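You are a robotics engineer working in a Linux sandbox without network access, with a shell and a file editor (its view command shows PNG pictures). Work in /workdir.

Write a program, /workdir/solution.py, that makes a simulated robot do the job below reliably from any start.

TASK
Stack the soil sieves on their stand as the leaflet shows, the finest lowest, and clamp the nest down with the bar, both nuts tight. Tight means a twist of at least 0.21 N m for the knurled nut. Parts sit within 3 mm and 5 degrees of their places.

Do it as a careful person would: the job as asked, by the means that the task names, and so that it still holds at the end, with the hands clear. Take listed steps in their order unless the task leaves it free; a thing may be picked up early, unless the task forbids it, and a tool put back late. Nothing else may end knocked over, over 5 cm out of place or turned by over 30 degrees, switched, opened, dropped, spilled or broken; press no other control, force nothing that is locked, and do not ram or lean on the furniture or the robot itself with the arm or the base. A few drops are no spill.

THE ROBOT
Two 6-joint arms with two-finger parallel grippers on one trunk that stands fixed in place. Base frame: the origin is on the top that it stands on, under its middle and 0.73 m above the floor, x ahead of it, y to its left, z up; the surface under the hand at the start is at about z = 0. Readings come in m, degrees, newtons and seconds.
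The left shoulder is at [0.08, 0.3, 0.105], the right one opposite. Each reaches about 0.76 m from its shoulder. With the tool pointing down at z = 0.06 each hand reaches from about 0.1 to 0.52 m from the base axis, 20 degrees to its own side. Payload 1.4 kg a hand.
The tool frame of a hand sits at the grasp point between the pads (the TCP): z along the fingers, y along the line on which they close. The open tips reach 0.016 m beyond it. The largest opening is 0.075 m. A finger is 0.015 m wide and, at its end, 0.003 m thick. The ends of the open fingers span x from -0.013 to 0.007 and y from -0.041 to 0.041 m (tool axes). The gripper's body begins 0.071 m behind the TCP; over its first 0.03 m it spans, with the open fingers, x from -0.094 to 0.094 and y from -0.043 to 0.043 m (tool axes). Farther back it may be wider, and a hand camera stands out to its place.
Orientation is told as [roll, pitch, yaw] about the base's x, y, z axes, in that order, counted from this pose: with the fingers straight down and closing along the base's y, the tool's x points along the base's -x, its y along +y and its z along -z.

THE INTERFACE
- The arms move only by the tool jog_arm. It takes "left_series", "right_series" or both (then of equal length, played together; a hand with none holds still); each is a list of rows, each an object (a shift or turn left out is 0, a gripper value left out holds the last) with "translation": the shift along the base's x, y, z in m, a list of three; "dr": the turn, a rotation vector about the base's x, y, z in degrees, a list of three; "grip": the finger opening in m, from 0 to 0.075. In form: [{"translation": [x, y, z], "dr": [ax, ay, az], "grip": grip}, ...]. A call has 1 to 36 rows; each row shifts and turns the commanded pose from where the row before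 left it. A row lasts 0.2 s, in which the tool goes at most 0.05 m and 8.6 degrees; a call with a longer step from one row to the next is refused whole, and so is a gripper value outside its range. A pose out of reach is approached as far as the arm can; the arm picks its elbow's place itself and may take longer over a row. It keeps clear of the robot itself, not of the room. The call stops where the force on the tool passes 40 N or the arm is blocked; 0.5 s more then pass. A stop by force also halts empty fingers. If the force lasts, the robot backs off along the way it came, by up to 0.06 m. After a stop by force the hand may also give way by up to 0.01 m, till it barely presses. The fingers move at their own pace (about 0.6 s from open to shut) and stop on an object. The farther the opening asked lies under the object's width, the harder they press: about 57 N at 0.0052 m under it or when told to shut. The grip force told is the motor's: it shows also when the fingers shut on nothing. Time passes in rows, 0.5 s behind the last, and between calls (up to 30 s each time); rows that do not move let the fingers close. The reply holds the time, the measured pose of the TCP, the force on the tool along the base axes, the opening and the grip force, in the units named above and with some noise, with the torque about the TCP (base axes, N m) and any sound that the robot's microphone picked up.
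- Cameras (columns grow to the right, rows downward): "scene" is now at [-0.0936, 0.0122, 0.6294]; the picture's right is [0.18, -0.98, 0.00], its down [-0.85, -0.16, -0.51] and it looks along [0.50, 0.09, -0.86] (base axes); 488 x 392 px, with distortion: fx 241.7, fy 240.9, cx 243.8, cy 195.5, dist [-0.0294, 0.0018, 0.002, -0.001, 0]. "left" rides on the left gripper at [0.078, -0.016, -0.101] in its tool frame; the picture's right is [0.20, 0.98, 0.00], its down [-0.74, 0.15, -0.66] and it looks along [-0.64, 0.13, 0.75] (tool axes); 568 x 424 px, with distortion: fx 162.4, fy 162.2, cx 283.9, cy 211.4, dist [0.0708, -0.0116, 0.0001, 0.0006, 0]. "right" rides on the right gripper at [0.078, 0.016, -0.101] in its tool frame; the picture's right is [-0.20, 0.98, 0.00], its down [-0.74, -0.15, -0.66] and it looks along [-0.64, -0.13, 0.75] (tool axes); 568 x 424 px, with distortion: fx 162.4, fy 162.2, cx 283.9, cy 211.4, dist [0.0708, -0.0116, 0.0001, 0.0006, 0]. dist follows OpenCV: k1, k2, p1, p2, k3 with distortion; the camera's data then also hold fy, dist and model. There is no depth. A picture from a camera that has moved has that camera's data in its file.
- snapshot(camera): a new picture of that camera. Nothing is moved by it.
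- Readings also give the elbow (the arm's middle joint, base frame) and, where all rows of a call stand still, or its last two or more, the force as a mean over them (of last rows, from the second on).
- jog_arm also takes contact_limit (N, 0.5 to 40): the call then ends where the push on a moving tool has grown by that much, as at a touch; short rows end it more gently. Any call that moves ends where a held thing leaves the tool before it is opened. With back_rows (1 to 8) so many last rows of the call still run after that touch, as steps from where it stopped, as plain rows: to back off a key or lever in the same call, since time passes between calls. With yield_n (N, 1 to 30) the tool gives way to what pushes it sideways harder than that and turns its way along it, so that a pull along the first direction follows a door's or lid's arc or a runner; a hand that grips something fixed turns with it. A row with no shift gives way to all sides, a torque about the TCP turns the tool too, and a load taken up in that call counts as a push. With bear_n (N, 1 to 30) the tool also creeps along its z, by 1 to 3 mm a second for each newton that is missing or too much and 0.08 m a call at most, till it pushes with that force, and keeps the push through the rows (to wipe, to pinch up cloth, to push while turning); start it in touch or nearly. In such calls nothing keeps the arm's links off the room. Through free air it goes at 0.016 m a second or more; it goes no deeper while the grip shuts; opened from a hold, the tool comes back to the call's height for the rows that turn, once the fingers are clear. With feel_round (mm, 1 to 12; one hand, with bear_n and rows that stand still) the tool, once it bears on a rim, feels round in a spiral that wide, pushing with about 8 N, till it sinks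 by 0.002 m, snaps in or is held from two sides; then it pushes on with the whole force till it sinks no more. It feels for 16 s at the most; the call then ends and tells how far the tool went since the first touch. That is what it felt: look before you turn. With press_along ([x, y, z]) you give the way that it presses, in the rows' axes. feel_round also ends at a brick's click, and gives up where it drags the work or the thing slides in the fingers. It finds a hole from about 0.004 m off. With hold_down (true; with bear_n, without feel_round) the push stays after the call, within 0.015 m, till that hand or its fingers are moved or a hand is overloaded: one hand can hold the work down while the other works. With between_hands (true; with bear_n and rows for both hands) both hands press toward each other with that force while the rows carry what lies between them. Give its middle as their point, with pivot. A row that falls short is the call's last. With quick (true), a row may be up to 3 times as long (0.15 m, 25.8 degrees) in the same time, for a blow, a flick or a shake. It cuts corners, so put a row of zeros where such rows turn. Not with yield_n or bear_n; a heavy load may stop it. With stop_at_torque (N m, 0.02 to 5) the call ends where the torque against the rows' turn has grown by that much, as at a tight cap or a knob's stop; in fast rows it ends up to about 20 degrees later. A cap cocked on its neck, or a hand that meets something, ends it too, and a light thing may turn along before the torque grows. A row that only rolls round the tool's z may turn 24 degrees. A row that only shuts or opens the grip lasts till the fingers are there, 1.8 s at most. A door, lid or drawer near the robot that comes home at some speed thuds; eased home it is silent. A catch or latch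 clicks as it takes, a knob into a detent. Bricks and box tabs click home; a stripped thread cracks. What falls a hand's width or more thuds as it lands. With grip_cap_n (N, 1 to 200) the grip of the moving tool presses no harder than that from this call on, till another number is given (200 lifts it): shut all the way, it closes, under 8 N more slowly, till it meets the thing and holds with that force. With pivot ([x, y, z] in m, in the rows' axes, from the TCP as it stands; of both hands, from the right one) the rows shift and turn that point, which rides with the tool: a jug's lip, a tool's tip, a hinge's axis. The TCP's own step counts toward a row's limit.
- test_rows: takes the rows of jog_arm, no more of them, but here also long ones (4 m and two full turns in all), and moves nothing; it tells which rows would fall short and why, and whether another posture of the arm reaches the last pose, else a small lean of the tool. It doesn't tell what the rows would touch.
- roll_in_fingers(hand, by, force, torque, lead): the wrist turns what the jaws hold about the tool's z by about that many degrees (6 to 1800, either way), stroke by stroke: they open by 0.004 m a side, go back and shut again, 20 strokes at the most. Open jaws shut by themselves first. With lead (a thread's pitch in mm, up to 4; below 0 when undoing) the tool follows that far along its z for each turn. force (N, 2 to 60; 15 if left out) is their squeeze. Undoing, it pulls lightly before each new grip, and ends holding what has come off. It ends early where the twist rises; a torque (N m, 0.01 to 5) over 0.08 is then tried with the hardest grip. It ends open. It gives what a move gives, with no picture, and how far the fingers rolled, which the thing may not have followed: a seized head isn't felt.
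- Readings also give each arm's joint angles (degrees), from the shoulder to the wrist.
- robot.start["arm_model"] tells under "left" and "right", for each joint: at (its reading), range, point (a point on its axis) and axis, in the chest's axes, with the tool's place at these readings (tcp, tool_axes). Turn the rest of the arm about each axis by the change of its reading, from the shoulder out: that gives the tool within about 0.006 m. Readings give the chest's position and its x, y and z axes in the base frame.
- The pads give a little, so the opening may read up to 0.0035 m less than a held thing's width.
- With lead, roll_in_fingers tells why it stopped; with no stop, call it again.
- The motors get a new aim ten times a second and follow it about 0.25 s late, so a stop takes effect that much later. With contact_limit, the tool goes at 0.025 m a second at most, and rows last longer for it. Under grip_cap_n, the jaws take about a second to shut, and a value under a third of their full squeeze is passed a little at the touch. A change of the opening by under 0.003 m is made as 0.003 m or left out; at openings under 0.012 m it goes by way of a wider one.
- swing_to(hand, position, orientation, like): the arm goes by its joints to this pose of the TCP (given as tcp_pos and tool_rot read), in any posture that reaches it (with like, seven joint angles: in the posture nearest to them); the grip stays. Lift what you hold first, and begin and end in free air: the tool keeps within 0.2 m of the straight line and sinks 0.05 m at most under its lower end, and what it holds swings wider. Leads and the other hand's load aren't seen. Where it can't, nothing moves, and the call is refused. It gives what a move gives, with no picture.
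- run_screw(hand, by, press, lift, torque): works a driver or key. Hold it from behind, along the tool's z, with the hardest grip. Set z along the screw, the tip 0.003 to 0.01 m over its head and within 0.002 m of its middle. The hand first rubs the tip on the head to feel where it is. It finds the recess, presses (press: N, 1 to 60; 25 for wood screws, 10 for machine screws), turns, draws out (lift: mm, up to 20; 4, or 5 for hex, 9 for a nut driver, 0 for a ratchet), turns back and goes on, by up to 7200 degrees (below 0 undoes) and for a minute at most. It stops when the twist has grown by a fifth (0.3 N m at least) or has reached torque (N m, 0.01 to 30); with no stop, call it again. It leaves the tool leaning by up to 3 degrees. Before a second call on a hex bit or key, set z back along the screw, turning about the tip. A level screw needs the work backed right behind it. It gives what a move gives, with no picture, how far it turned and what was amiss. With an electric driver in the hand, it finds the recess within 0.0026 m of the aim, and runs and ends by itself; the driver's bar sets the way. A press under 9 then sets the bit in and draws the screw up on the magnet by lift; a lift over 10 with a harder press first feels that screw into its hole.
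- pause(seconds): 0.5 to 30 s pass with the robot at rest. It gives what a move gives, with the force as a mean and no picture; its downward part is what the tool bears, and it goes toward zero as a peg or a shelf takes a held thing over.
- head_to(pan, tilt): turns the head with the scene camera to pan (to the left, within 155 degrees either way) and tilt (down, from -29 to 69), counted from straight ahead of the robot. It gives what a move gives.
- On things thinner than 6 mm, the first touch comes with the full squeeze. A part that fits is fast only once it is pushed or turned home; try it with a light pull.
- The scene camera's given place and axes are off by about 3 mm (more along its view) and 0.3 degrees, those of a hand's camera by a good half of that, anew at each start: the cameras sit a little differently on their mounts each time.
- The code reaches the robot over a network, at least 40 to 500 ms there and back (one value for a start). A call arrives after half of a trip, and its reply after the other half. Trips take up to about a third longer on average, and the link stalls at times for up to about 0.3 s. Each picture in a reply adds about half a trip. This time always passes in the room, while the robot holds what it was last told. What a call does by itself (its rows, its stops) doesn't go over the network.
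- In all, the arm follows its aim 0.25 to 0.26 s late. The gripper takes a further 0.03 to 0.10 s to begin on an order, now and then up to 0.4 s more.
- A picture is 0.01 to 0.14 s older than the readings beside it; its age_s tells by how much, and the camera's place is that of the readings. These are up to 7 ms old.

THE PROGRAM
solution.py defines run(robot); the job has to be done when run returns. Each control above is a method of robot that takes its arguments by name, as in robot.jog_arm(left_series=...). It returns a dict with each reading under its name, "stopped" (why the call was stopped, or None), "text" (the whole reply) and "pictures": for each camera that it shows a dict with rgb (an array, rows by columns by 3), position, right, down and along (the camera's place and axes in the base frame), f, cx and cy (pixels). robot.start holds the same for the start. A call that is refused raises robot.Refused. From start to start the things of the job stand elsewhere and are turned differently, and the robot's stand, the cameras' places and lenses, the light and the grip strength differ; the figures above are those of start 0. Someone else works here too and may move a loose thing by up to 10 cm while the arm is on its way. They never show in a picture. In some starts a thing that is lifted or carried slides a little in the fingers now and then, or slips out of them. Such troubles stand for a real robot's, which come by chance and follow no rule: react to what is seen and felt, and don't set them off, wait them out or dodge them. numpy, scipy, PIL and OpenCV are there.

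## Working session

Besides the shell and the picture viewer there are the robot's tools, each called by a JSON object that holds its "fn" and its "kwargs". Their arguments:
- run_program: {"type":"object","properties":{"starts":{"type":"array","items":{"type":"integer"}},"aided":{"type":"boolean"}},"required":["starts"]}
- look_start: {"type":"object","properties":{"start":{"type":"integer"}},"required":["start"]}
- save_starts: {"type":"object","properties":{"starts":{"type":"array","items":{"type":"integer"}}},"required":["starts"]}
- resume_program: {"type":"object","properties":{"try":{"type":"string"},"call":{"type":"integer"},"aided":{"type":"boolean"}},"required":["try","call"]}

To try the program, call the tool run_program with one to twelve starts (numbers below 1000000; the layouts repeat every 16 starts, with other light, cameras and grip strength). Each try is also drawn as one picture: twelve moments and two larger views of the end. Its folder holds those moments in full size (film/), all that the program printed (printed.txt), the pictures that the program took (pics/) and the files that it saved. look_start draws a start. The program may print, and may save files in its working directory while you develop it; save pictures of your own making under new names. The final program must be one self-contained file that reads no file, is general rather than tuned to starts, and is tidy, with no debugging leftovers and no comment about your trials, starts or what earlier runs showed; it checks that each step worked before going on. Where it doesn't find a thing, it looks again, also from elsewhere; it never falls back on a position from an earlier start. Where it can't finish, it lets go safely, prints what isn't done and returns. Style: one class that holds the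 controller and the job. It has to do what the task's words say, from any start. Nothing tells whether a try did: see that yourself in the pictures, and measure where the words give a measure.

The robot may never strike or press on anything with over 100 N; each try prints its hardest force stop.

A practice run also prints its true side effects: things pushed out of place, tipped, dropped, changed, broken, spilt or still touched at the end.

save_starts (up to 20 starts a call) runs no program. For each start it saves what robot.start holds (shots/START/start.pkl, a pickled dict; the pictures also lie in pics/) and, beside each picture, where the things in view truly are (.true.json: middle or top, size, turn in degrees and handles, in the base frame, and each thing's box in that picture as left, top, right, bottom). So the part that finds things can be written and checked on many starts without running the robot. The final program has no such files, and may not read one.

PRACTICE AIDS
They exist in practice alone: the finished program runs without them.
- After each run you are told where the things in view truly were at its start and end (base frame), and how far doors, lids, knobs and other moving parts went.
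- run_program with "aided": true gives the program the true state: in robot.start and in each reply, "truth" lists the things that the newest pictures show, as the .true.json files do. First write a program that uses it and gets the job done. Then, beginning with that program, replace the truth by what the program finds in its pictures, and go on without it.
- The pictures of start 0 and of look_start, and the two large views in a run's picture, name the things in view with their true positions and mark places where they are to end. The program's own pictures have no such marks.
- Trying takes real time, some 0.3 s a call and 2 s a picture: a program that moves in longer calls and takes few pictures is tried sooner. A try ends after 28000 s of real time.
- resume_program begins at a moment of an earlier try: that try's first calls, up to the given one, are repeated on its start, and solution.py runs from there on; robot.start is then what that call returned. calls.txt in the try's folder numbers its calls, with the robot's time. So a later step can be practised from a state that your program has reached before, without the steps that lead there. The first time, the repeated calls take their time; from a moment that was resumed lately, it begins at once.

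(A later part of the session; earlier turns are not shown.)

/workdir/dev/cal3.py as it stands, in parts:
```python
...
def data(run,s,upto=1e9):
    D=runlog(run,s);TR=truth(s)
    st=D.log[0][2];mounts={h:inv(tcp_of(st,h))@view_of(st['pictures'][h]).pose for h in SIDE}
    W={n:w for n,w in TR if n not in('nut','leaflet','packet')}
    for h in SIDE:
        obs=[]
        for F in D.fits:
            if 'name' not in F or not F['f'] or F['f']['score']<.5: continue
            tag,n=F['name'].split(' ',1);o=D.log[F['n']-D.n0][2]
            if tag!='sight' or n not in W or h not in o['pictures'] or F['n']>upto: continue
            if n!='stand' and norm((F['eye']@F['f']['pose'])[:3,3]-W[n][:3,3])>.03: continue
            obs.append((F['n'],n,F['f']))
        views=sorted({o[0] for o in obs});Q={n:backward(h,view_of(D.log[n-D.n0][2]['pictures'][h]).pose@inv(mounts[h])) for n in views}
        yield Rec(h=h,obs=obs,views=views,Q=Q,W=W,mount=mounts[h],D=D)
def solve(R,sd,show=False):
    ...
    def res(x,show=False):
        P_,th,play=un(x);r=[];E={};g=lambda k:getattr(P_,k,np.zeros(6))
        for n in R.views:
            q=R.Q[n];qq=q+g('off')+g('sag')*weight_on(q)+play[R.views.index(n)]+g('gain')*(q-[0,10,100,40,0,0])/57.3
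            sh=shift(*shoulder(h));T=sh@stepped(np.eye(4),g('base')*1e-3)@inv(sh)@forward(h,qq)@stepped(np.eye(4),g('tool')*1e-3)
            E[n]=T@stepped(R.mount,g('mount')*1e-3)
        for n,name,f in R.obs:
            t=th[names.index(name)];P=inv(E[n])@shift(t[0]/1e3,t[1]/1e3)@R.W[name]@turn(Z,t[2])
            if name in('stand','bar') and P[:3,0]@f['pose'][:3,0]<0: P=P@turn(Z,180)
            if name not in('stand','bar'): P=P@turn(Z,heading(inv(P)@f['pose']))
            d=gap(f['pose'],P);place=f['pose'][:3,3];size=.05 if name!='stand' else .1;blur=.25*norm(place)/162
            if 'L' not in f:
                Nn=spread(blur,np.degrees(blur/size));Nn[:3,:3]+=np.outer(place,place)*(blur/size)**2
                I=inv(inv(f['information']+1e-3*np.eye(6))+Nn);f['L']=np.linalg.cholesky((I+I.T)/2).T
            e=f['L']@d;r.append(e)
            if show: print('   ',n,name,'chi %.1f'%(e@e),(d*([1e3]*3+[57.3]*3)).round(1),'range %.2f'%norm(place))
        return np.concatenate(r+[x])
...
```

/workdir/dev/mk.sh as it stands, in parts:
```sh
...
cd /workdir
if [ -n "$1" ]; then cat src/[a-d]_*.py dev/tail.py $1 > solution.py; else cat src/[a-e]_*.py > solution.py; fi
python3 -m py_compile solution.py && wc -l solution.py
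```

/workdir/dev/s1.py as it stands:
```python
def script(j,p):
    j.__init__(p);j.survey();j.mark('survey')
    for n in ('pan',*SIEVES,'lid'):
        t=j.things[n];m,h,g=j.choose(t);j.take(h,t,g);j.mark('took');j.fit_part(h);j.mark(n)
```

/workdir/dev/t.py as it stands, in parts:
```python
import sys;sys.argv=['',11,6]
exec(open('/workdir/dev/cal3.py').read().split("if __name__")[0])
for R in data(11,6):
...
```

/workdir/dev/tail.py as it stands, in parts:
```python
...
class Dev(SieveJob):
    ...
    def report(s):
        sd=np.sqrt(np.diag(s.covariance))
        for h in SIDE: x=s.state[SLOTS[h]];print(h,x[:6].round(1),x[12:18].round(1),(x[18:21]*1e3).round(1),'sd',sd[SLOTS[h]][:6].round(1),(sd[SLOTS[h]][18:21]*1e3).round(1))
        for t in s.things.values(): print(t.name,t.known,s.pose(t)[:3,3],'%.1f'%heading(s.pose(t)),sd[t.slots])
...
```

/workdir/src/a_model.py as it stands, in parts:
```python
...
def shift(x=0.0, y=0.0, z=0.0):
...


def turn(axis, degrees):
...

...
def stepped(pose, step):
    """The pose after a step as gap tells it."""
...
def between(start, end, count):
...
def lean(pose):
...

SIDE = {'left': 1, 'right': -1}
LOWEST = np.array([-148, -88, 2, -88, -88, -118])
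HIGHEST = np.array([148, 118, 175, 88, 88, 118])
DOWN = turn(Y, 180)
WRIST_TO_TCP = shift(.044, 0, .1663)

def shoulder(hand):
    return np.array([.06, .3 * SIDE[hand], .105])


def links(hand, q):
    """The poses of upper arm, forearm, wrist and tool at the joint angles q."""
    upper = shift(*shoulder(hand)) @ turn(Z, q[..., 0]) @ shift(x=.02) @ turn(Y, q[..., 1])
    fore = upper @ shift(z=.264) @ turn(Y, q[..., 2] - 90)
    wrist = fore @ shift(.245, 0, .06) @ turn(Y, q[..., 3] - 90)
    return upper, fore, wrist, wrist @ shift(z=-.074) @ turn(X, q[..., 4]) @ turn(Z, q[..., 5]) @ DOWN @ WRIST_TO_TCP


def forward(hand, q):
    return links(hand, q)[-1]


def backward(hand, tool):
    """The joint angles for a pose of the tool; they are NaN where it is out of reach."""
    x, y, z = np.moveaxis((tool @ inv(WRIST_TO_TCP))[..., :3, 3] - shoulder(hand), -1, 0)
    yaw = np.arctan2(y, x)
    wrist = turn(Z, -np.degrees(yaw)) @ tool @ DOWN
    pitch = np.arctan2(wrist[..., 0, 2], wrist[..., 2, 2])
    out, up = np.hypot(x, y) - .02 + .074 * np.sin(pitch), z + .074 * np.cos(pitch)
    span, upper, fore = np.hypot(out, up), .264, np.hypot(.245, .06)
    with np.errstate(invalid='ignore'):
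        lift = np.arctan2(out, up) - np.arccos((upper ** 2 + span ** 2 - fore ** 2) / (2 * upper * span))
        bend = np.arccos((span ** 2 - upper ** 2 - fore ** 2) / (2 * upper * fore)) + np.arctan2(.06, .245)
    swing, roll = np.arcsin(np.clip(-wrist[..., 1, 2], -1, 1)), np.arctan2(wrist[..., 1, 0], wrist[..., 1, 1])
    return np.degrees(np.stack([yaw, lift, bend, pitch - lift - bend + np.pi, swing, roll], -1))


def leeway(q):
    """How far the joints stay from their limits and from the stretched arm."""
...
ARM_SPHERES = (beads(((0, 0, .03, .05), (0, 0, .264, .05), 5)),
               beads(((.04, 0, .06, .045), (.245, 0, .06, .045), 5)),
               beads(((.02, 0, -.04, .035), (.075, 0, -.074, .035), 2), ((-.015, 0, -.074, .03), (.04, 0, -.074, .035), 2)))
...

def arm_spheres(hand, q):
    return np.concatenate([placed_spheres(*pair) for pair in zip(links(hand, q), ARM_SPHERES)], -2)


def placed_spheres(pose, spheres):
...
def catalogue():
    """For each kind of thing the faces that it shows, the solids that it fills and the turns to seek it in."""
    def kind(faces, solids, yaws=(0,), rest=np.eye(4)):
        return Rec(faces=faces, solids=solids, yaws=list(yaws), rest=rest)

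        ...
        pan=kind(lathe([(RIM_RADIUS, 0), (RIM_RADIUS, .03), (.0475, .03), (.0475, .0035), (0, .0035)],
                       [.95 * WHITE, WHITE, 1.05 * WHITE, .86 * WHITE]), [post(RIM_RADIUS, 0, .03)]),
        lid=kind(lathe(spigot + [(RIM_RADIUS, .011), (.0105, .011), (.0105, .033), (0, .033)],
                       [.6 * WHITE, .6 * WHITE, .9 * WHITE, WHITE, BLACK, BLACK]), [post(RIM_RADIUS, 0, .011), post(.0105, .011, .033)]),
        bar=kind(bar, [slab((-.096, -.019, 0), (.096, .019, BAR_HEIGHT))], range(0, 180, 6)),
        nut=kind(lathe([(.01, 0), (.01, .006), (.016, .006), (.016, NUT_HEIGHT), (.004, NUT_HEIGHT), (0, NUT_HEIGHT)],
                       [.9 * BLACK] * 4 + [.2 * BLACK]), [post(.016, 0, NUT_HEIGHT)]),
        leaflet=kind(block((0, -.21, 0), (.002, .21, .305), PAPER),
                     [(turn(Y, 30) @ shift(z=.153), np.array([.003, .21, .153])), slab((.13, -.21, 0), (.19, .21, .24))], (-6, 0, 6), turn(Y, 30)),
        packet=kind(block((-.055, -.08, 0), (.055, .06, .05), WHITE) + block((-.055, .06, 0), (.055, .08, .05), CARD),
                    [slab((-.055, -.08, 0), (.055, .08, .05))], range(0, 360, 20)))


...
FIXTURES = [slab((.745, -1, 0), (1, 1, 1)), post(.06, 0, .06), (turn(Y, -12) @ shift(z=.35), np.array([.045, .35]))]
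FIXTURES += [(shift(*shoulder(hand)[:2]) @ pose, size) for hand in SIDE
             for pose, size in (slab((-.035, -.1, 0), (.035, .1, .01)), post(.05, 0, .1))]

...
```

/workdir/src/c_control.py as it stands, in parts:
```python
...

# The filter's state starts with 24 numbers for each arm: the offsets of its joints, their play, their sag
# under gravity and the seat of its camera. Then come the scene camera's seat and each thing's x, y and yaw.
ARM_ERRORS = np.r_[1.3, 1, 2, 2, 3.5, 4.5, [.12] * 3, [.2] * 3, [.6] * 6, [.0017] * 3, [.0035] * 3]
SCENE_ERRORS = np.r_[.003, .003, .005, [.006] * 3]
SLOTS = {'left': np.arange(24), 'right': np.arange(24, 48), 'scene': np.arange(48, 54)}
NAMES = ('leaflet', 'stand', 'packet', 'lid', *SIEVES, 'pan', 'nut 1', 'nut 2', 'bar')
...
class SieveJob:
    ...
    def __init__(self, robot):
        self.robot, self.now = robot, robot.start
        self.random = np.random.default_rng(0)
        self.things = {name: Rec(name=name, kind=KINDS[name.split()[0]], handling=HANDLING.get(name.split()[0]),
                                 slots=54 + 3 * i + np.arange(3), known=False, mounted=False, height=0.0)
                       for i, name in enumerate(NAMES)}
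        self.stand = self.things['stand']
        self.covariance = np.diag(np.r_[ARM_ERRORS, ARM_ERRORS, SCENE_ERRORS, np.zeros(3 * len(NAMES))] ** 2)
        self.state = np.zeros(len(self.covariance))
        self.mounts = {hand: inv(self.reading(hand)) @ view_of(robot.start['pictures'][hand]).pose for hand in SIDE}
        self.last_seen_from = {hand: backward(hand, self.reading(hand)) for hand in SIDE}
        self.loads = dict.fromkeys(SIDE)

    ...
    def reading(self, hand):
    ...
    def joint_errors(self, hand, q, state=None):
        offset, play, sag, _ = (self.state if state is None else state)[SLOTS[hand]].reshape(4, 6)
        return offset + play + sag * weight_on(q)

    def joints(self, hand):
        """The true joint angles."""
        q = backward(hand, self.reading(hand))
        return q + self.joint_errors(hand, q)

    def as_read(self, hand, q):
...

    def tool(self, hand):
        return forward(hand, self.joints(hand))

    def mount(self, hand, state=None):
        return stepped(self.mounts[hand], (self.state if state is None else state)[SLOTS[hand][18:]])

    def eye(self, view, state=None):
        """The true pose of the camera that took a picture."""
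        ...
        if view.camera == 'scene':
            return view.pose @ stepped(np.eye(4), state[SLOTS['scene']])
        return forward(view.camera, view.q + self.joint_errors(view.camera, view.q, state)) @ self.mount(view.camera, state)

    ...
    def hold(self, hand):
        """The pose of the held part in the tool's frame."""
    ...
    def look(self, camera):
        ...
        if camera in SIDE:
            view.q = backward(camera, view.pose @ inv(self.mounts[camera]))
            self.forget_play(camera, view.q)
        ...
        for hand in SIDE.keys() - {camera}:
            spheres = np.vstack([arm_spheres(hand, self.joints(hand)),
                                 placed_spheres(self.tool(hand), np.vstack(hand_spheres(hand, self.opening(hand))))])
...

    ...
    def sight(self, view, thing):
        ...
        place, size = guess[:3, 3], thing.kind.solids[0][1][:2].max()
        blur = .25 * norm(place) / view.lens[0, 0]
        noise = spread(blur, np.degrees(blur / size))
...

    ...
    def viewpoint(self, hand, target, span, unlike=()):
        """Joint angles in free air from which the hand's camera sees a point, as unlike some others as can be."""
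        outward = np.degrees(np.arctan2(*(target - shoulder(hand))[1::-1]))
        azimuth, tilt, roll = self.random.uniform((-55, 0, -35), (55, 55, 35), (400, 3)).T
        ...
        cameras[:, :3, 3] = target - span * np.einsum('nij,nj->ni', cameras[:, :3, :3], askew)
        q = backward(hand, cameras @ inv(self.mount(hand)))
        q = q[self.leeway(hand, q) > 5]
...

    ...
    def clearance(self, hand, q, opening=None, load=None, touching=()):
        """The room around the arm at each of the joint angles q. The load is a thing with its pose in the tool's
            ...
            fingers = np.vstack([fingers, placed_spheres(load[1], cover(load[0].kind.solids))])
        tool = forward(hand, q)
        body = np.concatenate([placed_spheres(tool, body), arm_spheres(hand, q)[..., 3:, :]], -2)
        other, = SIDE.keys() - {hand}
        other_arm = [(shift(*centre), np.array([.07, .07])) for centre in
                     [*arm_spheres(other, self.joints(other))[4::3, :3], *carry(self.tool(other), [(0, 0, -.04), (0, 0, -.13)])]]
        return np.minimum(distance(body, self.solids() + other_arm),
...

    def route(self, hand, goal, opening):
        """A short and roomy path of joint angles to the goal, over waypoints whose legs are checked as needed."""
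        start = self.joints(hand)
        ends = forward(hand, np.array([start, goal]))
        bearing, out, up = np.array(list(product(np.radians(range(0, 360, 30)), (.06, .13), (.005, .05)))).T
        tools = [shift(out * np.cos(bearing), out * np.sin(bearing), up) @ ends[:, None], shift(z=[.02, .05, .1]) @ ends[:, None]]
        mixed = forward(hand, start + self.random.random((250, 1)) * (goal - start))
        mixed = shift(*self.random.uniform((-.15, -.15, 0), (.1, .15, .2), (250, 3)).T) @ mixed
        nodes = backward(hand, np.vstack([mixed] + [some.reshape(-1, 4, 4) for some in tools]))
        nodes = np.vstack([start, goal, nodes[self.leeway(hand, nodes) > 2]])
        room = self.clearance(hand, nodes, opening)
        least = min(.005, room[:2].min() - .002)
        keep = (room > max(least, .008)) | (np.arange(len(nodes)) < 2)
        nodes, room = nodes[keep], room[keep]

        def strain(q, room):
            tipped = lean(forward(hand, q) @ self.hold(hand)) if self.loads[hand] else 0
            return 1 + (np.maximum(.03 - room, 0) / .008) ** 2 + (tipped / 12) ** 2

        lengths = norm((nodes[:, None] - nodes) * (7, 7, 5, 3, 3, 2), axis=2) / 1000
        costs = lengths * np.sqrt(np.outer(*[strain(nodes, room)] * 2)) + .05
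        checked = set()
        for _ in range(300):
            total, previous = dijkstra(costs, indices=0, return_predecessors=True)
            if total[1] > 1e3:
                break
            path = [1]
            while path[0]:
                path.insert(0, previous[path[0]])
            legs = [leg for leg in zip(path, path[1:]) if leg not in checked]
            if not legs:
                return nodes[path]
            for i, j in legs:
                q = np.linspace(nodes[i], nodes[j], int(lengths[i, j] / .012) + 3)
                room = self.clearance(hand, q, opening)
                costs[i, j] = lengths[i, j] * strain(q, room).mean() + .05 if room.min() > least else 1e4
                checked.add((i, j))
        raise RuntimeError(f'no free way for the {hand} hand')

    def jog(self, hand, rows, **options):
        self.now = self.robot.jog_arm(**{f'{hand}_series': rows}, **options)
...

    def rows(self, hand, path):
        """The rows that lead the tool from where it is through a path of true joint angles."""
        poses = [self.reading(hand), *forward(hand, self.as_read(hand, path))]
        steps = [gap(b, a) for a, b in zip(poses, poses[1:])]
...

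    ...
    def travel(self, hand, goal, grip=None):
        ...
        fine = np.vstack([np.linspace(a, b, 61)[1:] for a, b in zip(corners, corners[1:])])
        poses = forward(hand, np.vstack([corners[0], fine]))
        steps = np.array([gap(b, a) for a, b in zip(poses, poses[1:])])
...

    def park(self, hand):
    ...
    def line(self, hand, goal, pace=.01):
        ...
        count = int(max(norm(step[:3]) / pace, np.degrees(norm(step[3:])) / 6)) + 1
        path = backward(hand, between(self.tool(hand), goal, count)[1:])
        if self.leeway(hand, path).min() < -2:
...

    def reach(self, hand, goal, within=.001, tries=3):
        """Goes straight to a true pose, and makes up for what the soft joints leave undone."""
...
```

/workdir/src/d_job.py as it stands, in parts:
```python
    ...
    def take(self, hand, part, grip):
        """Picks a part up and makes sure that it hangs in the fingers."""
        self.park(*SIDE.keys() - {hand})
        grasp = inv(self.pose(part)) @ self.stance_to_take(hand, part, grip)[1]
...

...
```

```bash
cd /workdir; python3 - <<'EOF'
import re
a=open('src/a_model.py').read()
a=a.replace('''SIDE = {'left': 1, 'right': -1}
''','''SIDE = {'left': 1, 'right': -1}
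OTHER = {'left': 'right', 'right': 'left'}
SHOULDER = {hand: shift(.06, .3 * side, .105) for hand, side in SIDE.items()}
''')
a=a.replace('''def shoulder(hand):
    return np.array([.06, .3 * SIDE[hand], .105])


def links(hand, q):''','''def links(shoulder, q):''')
a=a.replace("upper = shift(*shoulder(hand)) @ turn","upper = shoulder @ turn")
a=a.replace('''def forward(hand, q):
    return links(hand, q)[-1]


def backward(hand, tool):
    """The joint angles for a pose of the tool; they are NaN where it is out of reach."""
    x, y, z = np.moveaxis((tool @ inv(WRIST_TO_TCP))[..., :3, 3] - shoulder(hand), -1, 0)
''','''def forward(shoulder, q):
    return links(shoulder, q)[-1]


def backward(shoulder, tool):
    """The joint angles for a pose of the tool; they are NaN where it is out of reach."""
    tool = inv(shoulder) @ tool
    x, y, z = np.moveaxis((tool @ inv(WRIST_TO_TCP))[..., :3, 3], -1, 0)
''')
a=a.replace('''def arm_spheres(hand, q):
    return np.concatenate([placed_spheres(*pair) for pair in zip(links(hand, q), ARM_SPHERES)], -2)''','''def arm_spheres(shoulder, q):
    return np.concatenate([placed_spheres(*pair) for pair in zip(links(shoulder, q), ARM_SPHERES)], -2)''')
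a=a.replace('''FIXTURES += [(shift(*shoulder(hand)[:2]) @ pose, size) for hand in SIDE
''','''FIXTURES += [(shift(*shoulder[:2, 3]) @ pose, size) for shoulder in SHOULDER.values()
''')
a=a.replace('''    def kind(faces, solids, yaws=(0,), rest=np.eye(4)):
        return Rec(faces=faces, solids=solids, yaws=list(yaws), rest=rest)''','''    def kind(faces, solids, yaws=(0,), rest=np.eye(4), blur=.25):
        return Rec(faces=faces, solids=solids, yaws=list(yaws), rest=rest, blur=blur)''')
a=a.replace("(-6, 0, 6), turn(Y, 30)),","(-6, 0, 6), turn(Y, 30), 3),").replace("range(0, 360, 20)))","range(0, 360, 20), blur=3))")
open('src/a_model.py','w').write(a)

c=open('src/c_control.py').read()
c=c.replace('''# The filter's state starts with 24 numbers for each arm: the offsets of its joints, their play, their sag
# under gravity and the seat of its camera. Then come the scene camera's seat and each thing's x, y and yaw.
ARM_ERRORS = np.r_[1.3, 1, 2, 2, 3.5, 4.5, [.12] * 3, [.2] * 3, [.6] * 6, [.0017] * 3, [.0035] * 3]''','''# The filter's state starts with 30 numbers for each arm: the offsets of its joints, their play, their sag under
# gravity, and the seats of its camera and its shoulder. Then come the scene camera's seat and each thing's x, y, yaw.
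ARM_ERRORS = np.r_[1, 1, 1.5, 2.5, 3.5, 4, [.08] * 3, [.12] * 3, [.5] * 6, [.0017] * 3, [.0035] * 3, .01, .01, .004, [.009] * 3]''')
c=c.replace("SLOTS = {'left': np.arange(24), 'right': np.arange(24, 48), 'scene': np.arange(48, 54)}","SLOTS = {'left': np.arange(30), 'right': np.arange(30, 60), 'scene': np.arange(60, 66)}")
c=c.replace("slots=54 + 3 * i","slots=66 + 3 * i")
c=c.replace("self.last_seen_from = {hand: backward(hand, self.reading(hand)) for hand in SIDE}","self.last_seen_from = {hand: backward(SHOULDER[hand], self.reading(hand)) for hand in SIDE}")
c=c.replace("offset, play, sag, _ = (self.state if state is None else state)[SLOTS[hand]].reshape(4, 6)","offset, play, sag = (self.state if state is None else state)[SLOTS[hand][:18]].reshape(3, 6)")
c=c.replace("q = backward(hand, self.reading(hand))\n","q = backward(SHOULDER[hand], self.reading(hand))\n")
c=c.replace('''    def tool(self, hand):
        return forward(hand, self.joints(hand))
''','''    def shoulder(self, hand, state=None):
        return stepped(SHOULDER[hand], (self.state if state is None else state)[SLOTS[hand][24:]])

    def tool(self, hand, q=None):
        """The true pose of the tool, now or at the true joint angles q."""
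        return forward(self.shoulder(hand), self.joints(hand) if q is None else q)

    def posture(self, hand, tool):
        return backward(self.shoulder(hand), tool)
''')
c=c.replace("[SLOTS[hand][18:]])","[SLOTS[hand][18:24]])")
c=c.replace("        return forward(view.camera, view.q + self.joint_errors(view.camera, view.q, state)) @ self.mount(view.camera, state)","        q = view.q + self.joint_errors(view.camera, view.q, state)\n        return forward(self.shoulder(view.camera, state), q) @ self.mount(view.camera, state)")
c=c.replace("view.q = backward(camera, view.pose","view.q = backward(SHOULDER[camera], view.pose")
c=c.replace("arm_spheres(hand, self.joints(hand))","arm_spheres(self.shoulder(hand), self.joints(hand))")
c=c.replace("blur = .25 * norm(place)","blur = thing.kind.blur * norm(place)")
c=c.replace("(target - shoulder(hand))[1::-1]","(target - SHOULDER[hand][:3, 3])[1::-1]")
c=c.replace("q = backward(hand, cameras @","q = self.posture(hand, cameras @")
c=c.replace("tool = forward(hand, q)\n","tool, other = self.tool(hand, q), OTHER[hand]\n").replace("        other, = SIDE.keys() - {hand}\n","")
c=c.replace("arm_spheres(hand, q)[..., 3:, :]","arm_spheres(self.shoulder(hand), q)[..., 3:, :]").replace("arm_spheres(other, self.joints(other))","arm_spheres(self.shoulder(other), self.joints(other))")
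i=c.index("    def route(");j=c.index("    def jog(")
c=c[:i]+'''    def route(self, hand, goal, opening):
        """A short and roomy path of joint angles to the goal, over waypoints whose legs are checked as needed."""
        def strain(q, room):
            tipped = lean(self.tool(hand, q) @ self.hold(hand)) if self.loads[hand] else 0
            return 1 + (np.maximum(.03 - room, 0) / .008) ** 2 + (tipped / 12) ** 2

        def shortest(nodes, neighbours):
            lengths = norm((nodes[:, None] - nodes) * (7, 7, 5, 3, 3, 2), axis=2) / 1000
            near = lengths.argsort().argsort() <= neighbours
            strains = strain(nodes, self.clearance(hand, nodes, opening))
            costs, checked = np.where(near | near.T, lengths * np.sqrt(np.outer(strains, strains)) + .02, np.inf), set()
            while len(checked) < 1000:
                total, previous = dijkstra(costs, indices=0, return_predecessors=True)
                if np.isinf(total[-1]):
                    break
                path = [len(nodes) - 1]
                while path[0]:
                    path.insert(0, previous[path[0]])
                legs = set(zip(path, path[1:])) - checked
                if not legs:
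                    return nodes[path]
                for i, j in legs:
                    q = np.linspace(nodes[i], nodes[j], int(lengths[i, j] / .012) + 3)
                    room = self.clearance(hand, q, opening)
                    costs[i, j] = lengths[i, j] * strain(q, room).mean() + .02 if room.min() > least else np.inf
                checked |= legs
            raise RuntimeError(f'there is no free way for the {hand} hand')

        start = self.joints(hand)
        ends = np.array([start, goal])
        least = min(.005, self.clearance(hand, ends, opening).min() - .002)
        bearing, out, up = np.array(list(product(np.radians(range(0, 360, 30)), (.06, .13), (.005, .05)))).T
        escapes = np.vstack([shift(out * np.cos(bearing), out * np.sin(bearing), up), shift(z=[.02, .05, .1])])
        mixed = self.tool(hand, start + self.random.random((300, 1)) * (goal - start))
        mixed = shift(*self.random.uniform((-.17, -.15, 0), (.1, .15, .2), (300, 3)).T) @ mixed
        nodes = self.posture(hand, np.vstack([mixed, *(escapes @ end for end in self.tool(hand, ends))]))
        nodes = nodes[self.leeway(hand, nodes) > 2]
        nodes = nodes[self.clearance(hand, nodes, opening) > .008]
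        return shortest(shortest(np.vstack([start, nodes, goal]), 30), len(nodes))

'''+c[j:]
c=c.replace("*forward(hand, self.as_read(hand, path))]","*forward(SHOULDER[hand], self.as_read(hand, path))]")
c=c.replace("poses = forward(hand, np.vstack([corners[0], fine]))","poses = self.tool(hand, np.vstack([corners[0], fine]))")
c=c.replace("path = backward(hand, between(","path = self.posture(hand, between(")
open('src/c_control.py','w').write(c)
d=open('src/d_job.py').read()
d=d.replace("backward(hand, ","self.posture(hand, ").replace("self.park(*SIDE.keys() - {hand})","self.park(OTHER[hand])")
open('src/d_job.py','w').write(d)
t=open('dev/tail.py').read()
t=t.replace("(x[18:21]*1e3).round(1),'sd'","(x[18:21]*1e3).round(1),'base',(x[24:]*1e3).round(1),'sd'")
open('dev/tail.py','w').write(t)
s=open('dev/cal3.py').read()
s=s.replace("backward(h,","backward(SHOULDER[h],").replace("sh=shift(*shoulder(h))","sh=SHOULDER[h]").replace("forward(h,","forward(sh,")
open('dev/cal3.py','w').write(s)
EOF
grep -n "backward(\|forward(" src/[cd]_*.py; dev/mk.sh dev/s1.py
```

```text
src/c_control.py:26:        self.last_seen_from = {hand: backward(SHOULDER[hand], self.reading(hand)) for hand in SIDE}
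src/c_control.py:43:        q = backward(SHOULDER[hand], self.reading(hand))
src/c_control.py:54:        return forward(self.shoulder(hand), self.joints(hand) if q is None else q)
src/c_control.py:57:        return backward(self.shoulder(hand), tool)
src/c_control.py:68:        return forward(self.shoulder(view.camera, state), q) @ self.mount(view.camera, state)
src/c_control.py:102:            view.q = backward(SHOULDER[camera], view.pose @ inv(self.mounts[camera]))
src/c_control.py:328:        poses = [self.reading(hand), *forward(SHOULDER[hand], self.as_read(hand, path))]
1112 solution.py
```

{"fn": "run_program", "kwargs": {"starts": [6], "aided": true}}

```text
start 6: the program ran to its end; ended at 125 s after 69 calls; force stops 0; side effects: none; picture: runs/012_start6/film.png
truly, at the start (base frame, m): sieve stand middle [0.39, -0.018, 0.096], turned 90.0 degrees; sieve pan middle [0.437, -0.53, 0.015], turned -44.0 degrees; blue sieve middle [0.219, 0.348, 0.018], turned -92.0 degrees; green sieve middle [0.228, -0.372, 0.018], turned 120.0 degrees; yellow sieve middle [0.391, 0.159, 0.018], turned -87.0 degrees; red sieve middle [0.273, -0.199, 0.018], turned -73.0 degrees; sieve lid middle [0.251, 0.214, 0.017], turned -168.0 degrees; clamp bar middle [0.47, 0.364, 0.008], turned 87.0 degrees; knurled nut middle [0.499, -0.35, 0.01], turned -76.0 degrees; knurled nut middle [0.434, -0.36, 0.01], turned 94.0 degrees; sieve leaflet middle [0.624, -0.056, 0.133], turned -90.0 degrees; soil bag packet middle [0.64, -0.5, 0.025], turned -86.0 degrees
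truly, at the end (base frame, m): sieve stand middle [0.39, -0.018, 0.096], turned 90.0 degrees; sieve pan middle [0.39, -0.017, 0.033], turned 53.0 degrees; blue sieve middle [0.219, 0.348, 0.018], turned -92.0 degrees; green sieve middle [0.228, -0.372, 0.018], turned 120.0 degrees; yellow sieve middle [0.391, 0.159, 0.018], turned -87.0 degrees; red sieve middle [0.273, -0.199, 0.018], turned -73.0 degrees; sieve lid middle [0.251, 0.214, 0.017], turned -168.0 degrees; clamp bar middle [0.47, 0.364, 0.008], turned 87.0 degrees; knurled nut middle [0.499, -0.35, 0.01], turned -76.0 degrees; knurled nut middle [0.434, -0.36, 0.01], turned 94.0 degrees
cent call last):
  File "solution.py", line 1104, in run
    try: script(j,p)
         ~~~~~~^^^^^
  File "solution.py", line 1112, in script
    t=j.things[n];m,h,g=j.choose(t);j.take(h,t,g);j.mark('took');j.fit_part(h);j.mark(n)
                                    ~~~~~~^^^^^^^
  File "solution.py", line 1005, in take
    self.play(hand, self.line(hand, shift(z=.03) @ self.tool(hand)))
                    ~~~~~~~~~^^^^^^^^^^^^^^^^^^^^^^^^^^^^^^^^^^^^^^
  File "solution.py", line 901, in line
    raise RuntimeError(f'out of the {hand} arm\'s reach')
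RuntimeError: out of the right arm's reach

real 116 s, 69 calls
```

```bash
cd /workdir; cat runs/012_start6/out.txt | cut -c1-200 | tail -n +18
```

```text
  @4 s sight bar True sc 0.90 ev 58 su 0.3 d [ 0.   2.3 -0.6 -0.   1.4  2. ] [ 0.467   0.3609 87.5783]
  route left 2 0.1s room 0.118
  #5 jog_ l 10 t25.6 [0.2643, 0.1645, 0.2045] F [1.2, -0.4, 2.0] T [-0.01, 0.02, 0.03] w 0.075 0.0   
  @6 l sight stand True sc 0.85 ev 234 su 0.3 d [ 8.5 -5.5  1.9  0.8  1.  -0.3] [ 0.3884 -0.0199 89.8363]
  @6 l sight yellow True sc 0.69 ev 170 su 0.4 d [ 1.4  1.2 -0.9  0.1 -0.1  0.1] [0.3893 0.157  0.    ]
  route left 2 0.1s room 0.063
  #7 jog_ l 9 t28.7 [0.4522, 0.1555, 0.1363] F [0.4, 0.4, 1.4] T [0.02, 0.01, 0.04] w 0.075 0.0   
  @8 l sight stand True sc 0.85 ev 251 su 1.5 d [-5.2 -4.4  1.8  0.5 -0.6 -0.2] [ 0.3882 -0.0201 89.8169]
  @8 l sight leaflet True sc 0.97 ev 168 su 10.6 d [0.4 6.  8.7 0.  0.3 0.1] [ 0.5244 -0.0512 -0.5322]
  @8 l sight yellow True sc 0.70 ev 177 su 3.3 d [ 1.2  2.1 -2.9  0.3  0.   0. ] [0.3897 0.1575 0.    ]
  route left 4 0.2s room 0.032
  #9 jog_ l 23 t34.8 [0.2927, -0.0736, 0.1691] F [-1.5, -0.2, 2.0] T [0.08, 0.04, -0.03] w 0.075 0.1   
  @10 l sight stand True sc 0.85 ev 310 su 2.0 d [-2.1  2.7  1.9 -0.3  0.4 -0.6] [ 0.388  -0.02   90.0149]
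  @10 l sight lid True sc 0.65 ev 28 su 0.9 d [-0.5 -1.2 -1.8 -0.2  0.2  0.1] [0.2482 0.2122 0.    ]
  @10 l sight yellow True sc 0.66 ev 141 su 2.1 d [ 1.1 -0.7  0.4  0.5  0.1 -0.2] [0.39   0.1576 0.    ]
  @10 l sight red True sc 0.64 ev 67 su 0.1 d [-0.  -0.1  0.7  0.   0.1 -0. ] [ 0.272  -0.2016  0.    ]
  route left 2 0.2s room 0.068
  #11 jog_ l 11 t38.4 [0.2401, -0.014, 0.1044] F [0.7, -3.5, 1.5] T [0.01, 0.08, -0.01] w 0.075 0.1   
  @12 l sight stand True sc 0.81 ev 322 su 1.0 d [-0.2  1.6  1.2 -0.4 -0.  -0. ] [ 0.3879 -0.0201 89.7789]
  @12 l sight yellow True sc 0.63 ev 64 su 0.5 d [-0.3 -0.   0.3  0.1 -0.  -0.2] [0.3899 0.1573 0.    ]
  @12 l sight red True sc 0.70 ev 120 su 2.9 d [-1.4 -0.   0.6  0.6 -0.1 -0. ] [ 0.2719 -0.2016  0.    ]
  route left 2 0.2s room 0.066
  #13 jog_ l 6 t41.0 [0.2989, -0.0217, 0.1801] F [-2.3, 3.5, -2.7] T [-0.02, 0.01, 0.08] w 0.075 0.1   
  @14 l sight stand True sc 0.80 ev 349 su 1.1 d [ 0.9  0.1 -0.8  0.1 -0.3 -0.1] [ 0.3881 -0.0198 89.7802]
  @14 l sight yellow True sc 0.66 ev 73 su 0.2 d [ 0.4  0.2  0.4  0.  -0.   0. ] [0.39   0.1574 0.    ]
  @14 l sight red True sc 0.71 ev 147 su 1.1 d [-1.2 -0.5 -0.   0.  -0.1 -0. ] [ 0.2718 -0.2016  0.    ]
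  route left 2 0.1s room 0.038
  #15 jog_ l 15 t45.3 [0.2871, 0.3033, 0.4473] F [0.0, -1.6, -2.1] T [-0.06, 0.01, 0.07] w 0.075 0.0   
  route right 2 0.1s room 0.069
  #16 jog_ r 17 t49.5 [0.3325, -0.2358, 0.124] F [-0.2, 0.1, 1.2] T [-0.01, 0.0, 0.03] w 0.075 0.1   
  @17 r sight stand True sc 0.87 ev 229 su 2.4 d [-8.1 -3.4  4.   1.8  0.  -5. ] [ 0.3881 -0.0196 89.792 ]
  @17 r sight red True sc 0.74 ev 227 su 0.6 d [ 0.9  0.4 -1.7  0.2 -0.2 -0.2] [ 0.2714 -0.2015  0.    ]
  route right 2 0.1s room 0.053
  #18 jog_ r 21 t55.0 [0.2298, -0.0343, 0.1868] F [-1.0, -3.1, -2.8] T [0.05, 0.02, -0.01] w 0.075 0.1   
  @19 r sight stand True sc 0.83 ev 266 su 2.8 d [ 3.3  3.7 -5.9 -0.5  0.5  0.7] [ 0.388  -0.0195 89.8303]
  @19 r sight yellow True sc 0.72 ev 147 su 0.9 d [-0.8  0.7 -2.   0.1  0.  -0.1] [0.3898 0.1578 0.    ]
  @19 r sight red True sc 0.76 ev 114 su 0.6 d [-0.9  0.4  0.1 -0.  -0.  -0.1] [ 0.2715 -0.2016  0.    ]
  route right 2 0.1s room 0.067
  #20 jog_ r 11 t58.5 [0.2881, -0.0893, 0.1645] F [1.6, 2.6, 1.8] T [0.01, 0.11, 0.01] w 0.075 0.1   
  @21 r sight stand True sc 0.87 ev 332 su 2.4 d [-2.2  2.4  0.8 -0.2 -0.1  0.1] [ 0.388  -0.0195 89.8103]
  @21 r sight lid True sc 0.65 ev 24 su 0.3 d [-0.3  0.2  0.5 -0.1 -0.   0.2] [0.2481 0.2125 0.    ]
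  @21 r sight red True sc 0.63 ev 115 su 0.7 d [ 0.8  0.1 -0.4 -0.  -0.1 -0.2] [ 0.2713 -0.2014  0.    ]
  route right 2 0.2s room 0.052
  #22 jog_ r 11 t62.0 [0.2816, -0.0825, 0.1516] F [0.2, 2.2, 1.5] T [-0.02, 0.01, -0.05] w 0.075 0.1   
  @23 r sight stand True sc 0.82 ev 323 su 1.1 d [-1.7  0.2 -0.5 -0.3  0.   0. ] [ 0.3881 -0.0196 89.8503]
  @23 r sight leaflet True sc 0.96 ev 95 su 5.1 d [-7.   1.7 -1.1 -0.1  0.5 -0.2] [ 0.5255 -0.0526 -0.3353]
  route right 2 0.1s room 0.049
  #24 jog_ r 15 t66.3 [0.2817, 0.1096, 0.1316] F [-0.6, -6.6, -1.6] T [0.04, 0.05, 0.02] w 0.075 0.0   
  @25 r sight stand True sc 0.84 ev 326 su 2.0 d [ 0.3  0.9 -1.8 -0.3 -0.3  0.4] [ 0.3879 -0.0195 89.8517]
  @25 r sight lid True sc 0.81 ev 63 su 2.7 d [ 1.3  1.4 -0.1  0.3  0.   0.6] [0.248  0.2129 0.    ]
  @25 r sight yellow True sc 0.74 ev 206 su 0.9 d [ 0.2 -0.4 -0.1  0.4  0.1 -0.1] [0.3894 0.1577 0.    ]
  @25 r sight red True sc 0.58 ev 30 su 0.4 d [-0.  -0.2 -0.6 -0.  -0.  -0.1] [ 0.2713 -0.2013  0.    ]
  route right 3 0.2s room 0.034
  #26 jog_ r 18 t71.4 [0.2904, -0.3129, 0.4639] F [0.4, 0.1, 2.3] T [0.02, 0.05, -0.04] w 0.075 0.1   
== MARK survey 26 real 64 [([0.39, -0.018, 0.096], 0)]
CHOOSE pan 1.95 right tilt 32 [-0.005   0.0488  0.027 ] 1.2s
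  route right 3 0.2s room 0.023
  #27 jog_ r 16 t76.7 [0.4522, -0.4872, 0.0773] F [-2.5, 0.2, 0.0] T [0.0, 0.01, 0.04] w 0.0258 0.0   
  #28 jog_ r 1 t77.5 [0.4518, -0.4901, 0.0734] F [-4.9, 1.9, -0.9] T [0.01, -0.05, 0.02] w 0.0258 0.0   
  @29 r sight pan True sc 0.72 ev 238 su 1.5 d [-2.  -0.2 -2.5 -0.1 -0.3 -0.6] [ 0.4366 -0.5336  0.    ]
  @29 r sight nut 1 True sc 0.70 ev 46 su 0.2 d [-0.4  0.6  0.3  0.  -0.  -0. ] [ 0.4975 -0.3528  0.    ]
  #30 jog_ r 2 t78.9 [0.4483, -0.4899, 0.0599] F [-4.4, 2.3, -0.8] T [0.0, 0.0, -0.03] w 0.0258 0.1   
  @31 r sight pan True sc 0.69 ev 231 su 0.5 d [ 0.1  0.2 -0.1 -0.2 -0.1 -0.2] [ 0.4364 -0.5333  0.    ]
  #32 jog_ r 13 t82.4 [0.4506, -0.4897, 0.0357] F [0.8, -0.2, 1.2] T [0.03, 0.03, 0.0] w 0.0258 0.1   {'contact_limit': 6}
  @33 r sight pan True sc 0.71 ev 203 su 4.3 d [ 1.8 -0.1 -0.6 -0.3  0.  -0.1] [ 0.4361 -0.5327  0.    ]
  #34 jog_ r 1 t83.5 [0.4505, -0.4889, 0.0339] F [-2.8, 1.4, 1.9] T [0.05, 0.03, 0.03] w 0.0258 0.0   
  #35 jog_ r 1 t84.5 [0.4506, -0.4888, 0.0332] F [0.9, -1.1, 2.4] T [0.12, 0.06, 0.01] w 0.003 53.9   
  #36 jog_ r 4 t85.9 [0.4496, -0.4876, 0.0605] F [-0.3, 0.0, -3.1] T [0.04, -0.07, -0.02] w 0.003 53.8   
  @37 r watch pan True sc 0.68 ev 165 su 1.7 d [-0.4  1.2  0.  -0.4  0.  -0. ] [  9.5 -49.5  24.3] lean 0.3
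== MARK took 37 real 77 [([0.39, -0.018, 0.096], 0)]
  route right 6 1.1s room 0.010
  #38 jog_ r 25 t93.1 [0.3434, 0.0028, 0.0738] F [-1.2, 0.0, 1.1] T [-0.05, 0.08, -0.04] w 0.003 54.5   
  @39 r watch pan True sc 0.66 ev 161 su 1.0 d [ 0.1 -0.2 -0.3  0.1 -0.2 -0.5] [  9.8 -49.4  24.3] lean 0.4
  @39 r sight stand True sc 0.81 ev 291 su 1.6 d [ 0.6 -0.1 -1.6  0.1  0.1  0.3] [ 0.3879 -0.0197 89.922 ]
  #40 jog_ r 1 t94.4 [0.3431, 0.0063, 0.0679] F [-0.7, -0.9, 1.1] T [-0.07, 0.06, -0.03] w 0.003 53.9   
  @41 r watch pan True sc 0.66 ev 158 su 0.4 d [ 0.3 -0.  -0.4  0.  -0.1 -0. ] [ 10.  -49.1  24.3] lean 0.5
  @41 r sight stand True sc 0.80 ev 277 su 3.7 d [ 1.7  0.   0.3  0.1  0.3 -0. ] [ 0.3879 -0.0196 89.9697]
   miss [ 0.1241 -0.7583 14.7325 -0.4313 -0.3164  0.0718]
  #42 jog_ r 1 t95.6 [0.3435, 0.0067, 0.0641] F [-0.4, 0.1, 0.6] T [-0.05, 0.07, -0.08] w 0.003 53.4   
  #43 jog_ r 1 t96.4 [0.3434, 0.0081, 0.0633] F [-1.3, -1.7, 1.4] T [-0.04, 0.09, 0.04] w 0.003 54.2   
  #44 jog_ r 1 t97.2 [0.343, 0.0069, 0.0627] F [2.0, 1.9, -0.4] T [-0.01, 0.06, -0.03] w 0.003 53.4   
  @45 r watch pan True sc 0.65 ev 157 su 0.0 d [ 0.1 -0.1 -0.2  0.1 -0.1 -0. ] [ 10.2 -49.1  24. ] lean 0.1
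  @45 r sight stand True sc 0.72 ev 264 su 2.0 d [-0.4  0.7 -1.   0.  -0.1  0.1] [ 0.3879 -0.0196 89.9625]
   miss [-0.64    0.4039  8.7241  0.0186  0.1618  0.2293]
  #46 jog_ r 1 t98.4 [0.343, 0.0068, 0.0634] F [2.6, 3.0, -0.3] T [-0.01, 0.08, 0.0] w 0.003 54.1   
  #47 jog_ r 1 t99.2 [0.3445, 0.0069, 0.0652] F [-2.0, -2.2, -1.9] T [0.06, -0.01, -0.01] w 0.003 54.2   
  #48 jog_ r 1 t100.0 [0.3441, 0.0074, 0.0663] F [-3.2, -3.3, -1.6] T [0.08, 0.01, -0.02] w 0.003 54.4   
  @49 r watch pan True sc 0.64 ev 158 su 0.1 d [ 0.2 -0.1 -0.3  0.2 -0.1  0. ] [ 10.4 -48.9  24. ] lean 0.1
  @49 r sight stand True sc 0.77 ev 268 su 0.5 d [-0.5 -0.1 -0.3  0.   0.   0. ] [ 0.3879 -0.0196 89.956 ]
   miss [ 0.087   0.9542 12.4219  0.1111 -0.0105 -0.1156]
  #50 jog_ r 1 t101.3 [0.3429, 0.0065, 0.0648] F [0.8, 1.0, 0.0] T [0.01, 0.04, 0.0] w 0.003 53.7   
  #51 jog_ r 1 t102.1 [0.3434, 0.0052, 0.0635] F [0.5, 1.5, 0.3] T [-0.03, 0.05, 0.0] w 0.003 54.2   
  #52 jog_ r 1 t102.9 [0.3443, 0.0064, 0.0639] F [0.3, 1.6, 0.3] T [0.01, 0.06, -0.03] w 0.003 53.6   
  @53 r watch pan True sc 0.64 ev 158 su 0.0 d [ 0.   0.1 -0.1 -0.   0.   0.1] [ 10.4 -48.9  24.1] lean 0.1
  @53 r sight stand True sc 0.77 ev 270 su 0.2 d [-0.   0.4 -0.   0.   0.   0. ] [ 0.3879 -0.0196 89.9577]
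   miss [ 0.2269  0.1262 10.0817  0.0721 -0.0496  0.2565]
  #54 jog_ r 7 t105.3 [0.3445, 0.0065, 0.0549] F [-3.4, -3.8, -0.3] T [0.01, -0.01, -0.01] w 0.003 53.9 stopped in row 7 (right hand): the force on the tool changed by as much as was asked; the comman
  @55 r watch pan True sc 0.74 ev 141 su 0.2 d [-0.2  0.3  0.2 -0.1 -0.  -0.3] [ 10.1 -49.1  24. ] lean 0.3
  @55 r sight stand True sc 0.78 ev 256 su 0.2 d [ 0.3 -0.2 -0.3  0.   0.1  0. ] [ 0.3879 -0.0196 89.9605]
   down True [ 0.8987  0.1437  1.493   0.0819 -0.327   0.1525]
  #56 jog_ r 1 t106.8 [0.3457, 0.0085, 0.0556] F [0.2, 0.1, 0.8] T [-0.02, -0.02, 0.01] w 0.026 0.1   
  #57 jog_ r 3 t108.0 [0.3468, 0.0081, 0.0809] F [0.0, 0.5, -2.3] T [0.08, -0.01, -0.01] w 0.026 0.1   
  @58 r sight stand True sc 0.58 ev 483 su 2.9 d [ 0.7  1.4 -0.4 -0.   0.2 -0. ] [ 0.3879 -0.0196 89.981 ]
  @58 r sight pan True sc 0.71 ev 199 su 3.1 d [ 1.3  1.  -0.8 -0.2  0.  -0. ] [ 0.001  -0.0006  0.    ]
== MARK pan 58 real 103 [([0.39, -0.018, 0.096], 0), ([0.39, -0.017, 0.033], 0)]
CHOOSE blue 0.81 right tilt 48 [-0.005   0.0488  0.031 ] 1.2s
  route right 6 0.4s room 0.009
  #59 jog_ r 23 t115.4 [0.1633, 0.3562, 0.0993] F [0.9, 1.8, 0.2] T [-0.04, 0.02, 0.03] w 0.026 0.1   
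  @60 r sight blue True sc 0.65 ev 292 su 0.2 d [ 1.  -0.   0.7 -0.   0.   0.1] [0.2169 0.3472 0.    ]
  #61 jog_ r 2 t116.7 [0.1622, 0.3577, 0.0864] F [1.7, 6.7, 1.2] T [-0.01, 0.06, -0.02] w 0.026 0.0   
  #62 jog_ r 1 t117.5 [0.1625, 0.3579, 0.0865] F [0.1, -2.2, -0.9] T [-0.04, 0.03, 0.0] w 0.026 0.1   
  @63 r sight blue True sc 0.64 ev 286 su 2.8 d [ 1.6 -0.1  0.3 -0.   0.   0. ] [0.2167 0.3474 0.    ]
  #64 jog_ r 15 t121.5 [0.1626, 0.358, 0.0868] F [-0.2, -1.8, -0.3] T [-0.02, 0.02, 0.01] w 0.026 0.0   {'contact_limit': 6}
  @65 r sight blue True sc 0.65 ev 288 su 0.3 d [ 0.4 -0.1  0.   0.   0.   0.1] [0.2167 0.3474 0.    ]
  #66 jog_ r 3 t122.6 [0.1626, 0.358, 0.0868] F [-0.7, -1.0, -0.9] T [-0.01, 0.03, 0.04] w 0.026 0.0  [('right hand out of reach, approached as far as the arm can', 'row 1 (row 1: the arm would meet t
  #67 jog_ r 3 t123.4 [0.1626, 0.358, 0.0868] F [-0.6, -0.5, -0.4] T [-0.02, 0.04, 0.01] w 0.026 0.1  [('right hand out of reach, approached as far as the arm can', 'row 1 (row 1: the arm would meet t
  #68 jog_ r 3 t124.2 [0.1626, 0.3581, 0.0869] F [0.8, -1.6, -2.4] T [-0.02, 0.0, 0.03] w 0.026 0.0  [('right hand out of reach, approached as far as the arm can', 'row 1 (row 1: the arm would meet th
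  #69 jog_ r 1 t125.3 [0.1633, 0.3581, 0.0847] F [1.0, 4.3, 0.9] T [-0.06, 0.01, -0.04] w 0.0 40.5   
Traceback (most recent call last):
  File "solution.py", line 1104, in run
    try: script(j,p)
         ~~~~~~^^^^^
  File "solution.py", line 1112, in script
    t=j.things[n];m,h,g=j.choose(t);j.take(h,t,g);j.mark('took');j.fit_part(h);j.mark(n)
                                    ~~~~~~^^^^^^^
  File "solution.py", line 1005, in take
    self.play(hand, self.line(hand, shift(z=.03) @ self.tool(hand)))
                    ~~~~~~~~~^^^^^^^^^^^^^^^^^^^^^^^^^^^^^^^^^^^^^^
  File "solution.py", line 901, in line
    raise RuntimeError(f'out of the {hand} arm\'s reach')
RuntimeError: out of the right arm's reach

left [ 0.4  0.1 -0.1 -0.6 -1.6 -0.8] [0.  0.2 0.1 0.2 0.3 0. ] [0.1 0.6 0. ] base [ -5.1  -1.1   0.5   7.3 -11.4   1.9] sd [0.5 0.5 0.7 0.4 0.2 0.3] [0.9 0.9 1.2]
right [-0.6  0.3 -0.2  3.   3.8 -1.7] [0.  0.4 0.4 0.2 0.4 0. ] [-1.9  0.7  0.8] base [ 11.2  -8.4  -0.7  -9.5 -10.5  -3. ] sd [0.5 0.3 0.6 0.4 0.1 0.2] [0.9 0.7 1.1]
leaflet True [ 0.5256 -0.0525  0.    ] -0.3 [0.0041 0.0042 1.241 ]
stand True [ 0.3881 -0.0197  0.    ] 90.0 [0.0017 0.0017 0.266 ]
packet True [ 0.6322 -0.5109  0.    ] 1.3 [0.0057 0.0057 5.0237]
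lid True [0.2483 0.2125 0.    ] 0.0 [0.002  0.0017 0.    ]
blue False [0.2167 0.3474 0.    ] 0.0 [0.0024 0.0019 0.    ]
green True [ 0.2266 -0.375   0.    ] 0.0 [0.0023 0.0021 0.    ]
yellow True [0.3896 0.1576 0.    ] 0.0 [0.0019 0.0017 0.    ]
red True [ 0.2716 -0.2011  0.    ] 0.0 [0.0018 0.0017 0.    ]
pan True [ 0.3887 -0.0187  0.0167] 90.0 [0.0004 0.0004 0.    ]
nut 1 True [ 0.4973 -0.3527  0.    ] 0.0 [0.0023 0.0021 0.    ]
nut 2 True [ 0.4322 -0.3625  0.    ] 0.0 [0.0027 0.0025 0.    ]
bar True [0.4674 0.362  0.    ] 87.5 [0.0029 0.0024 0.9622]
```

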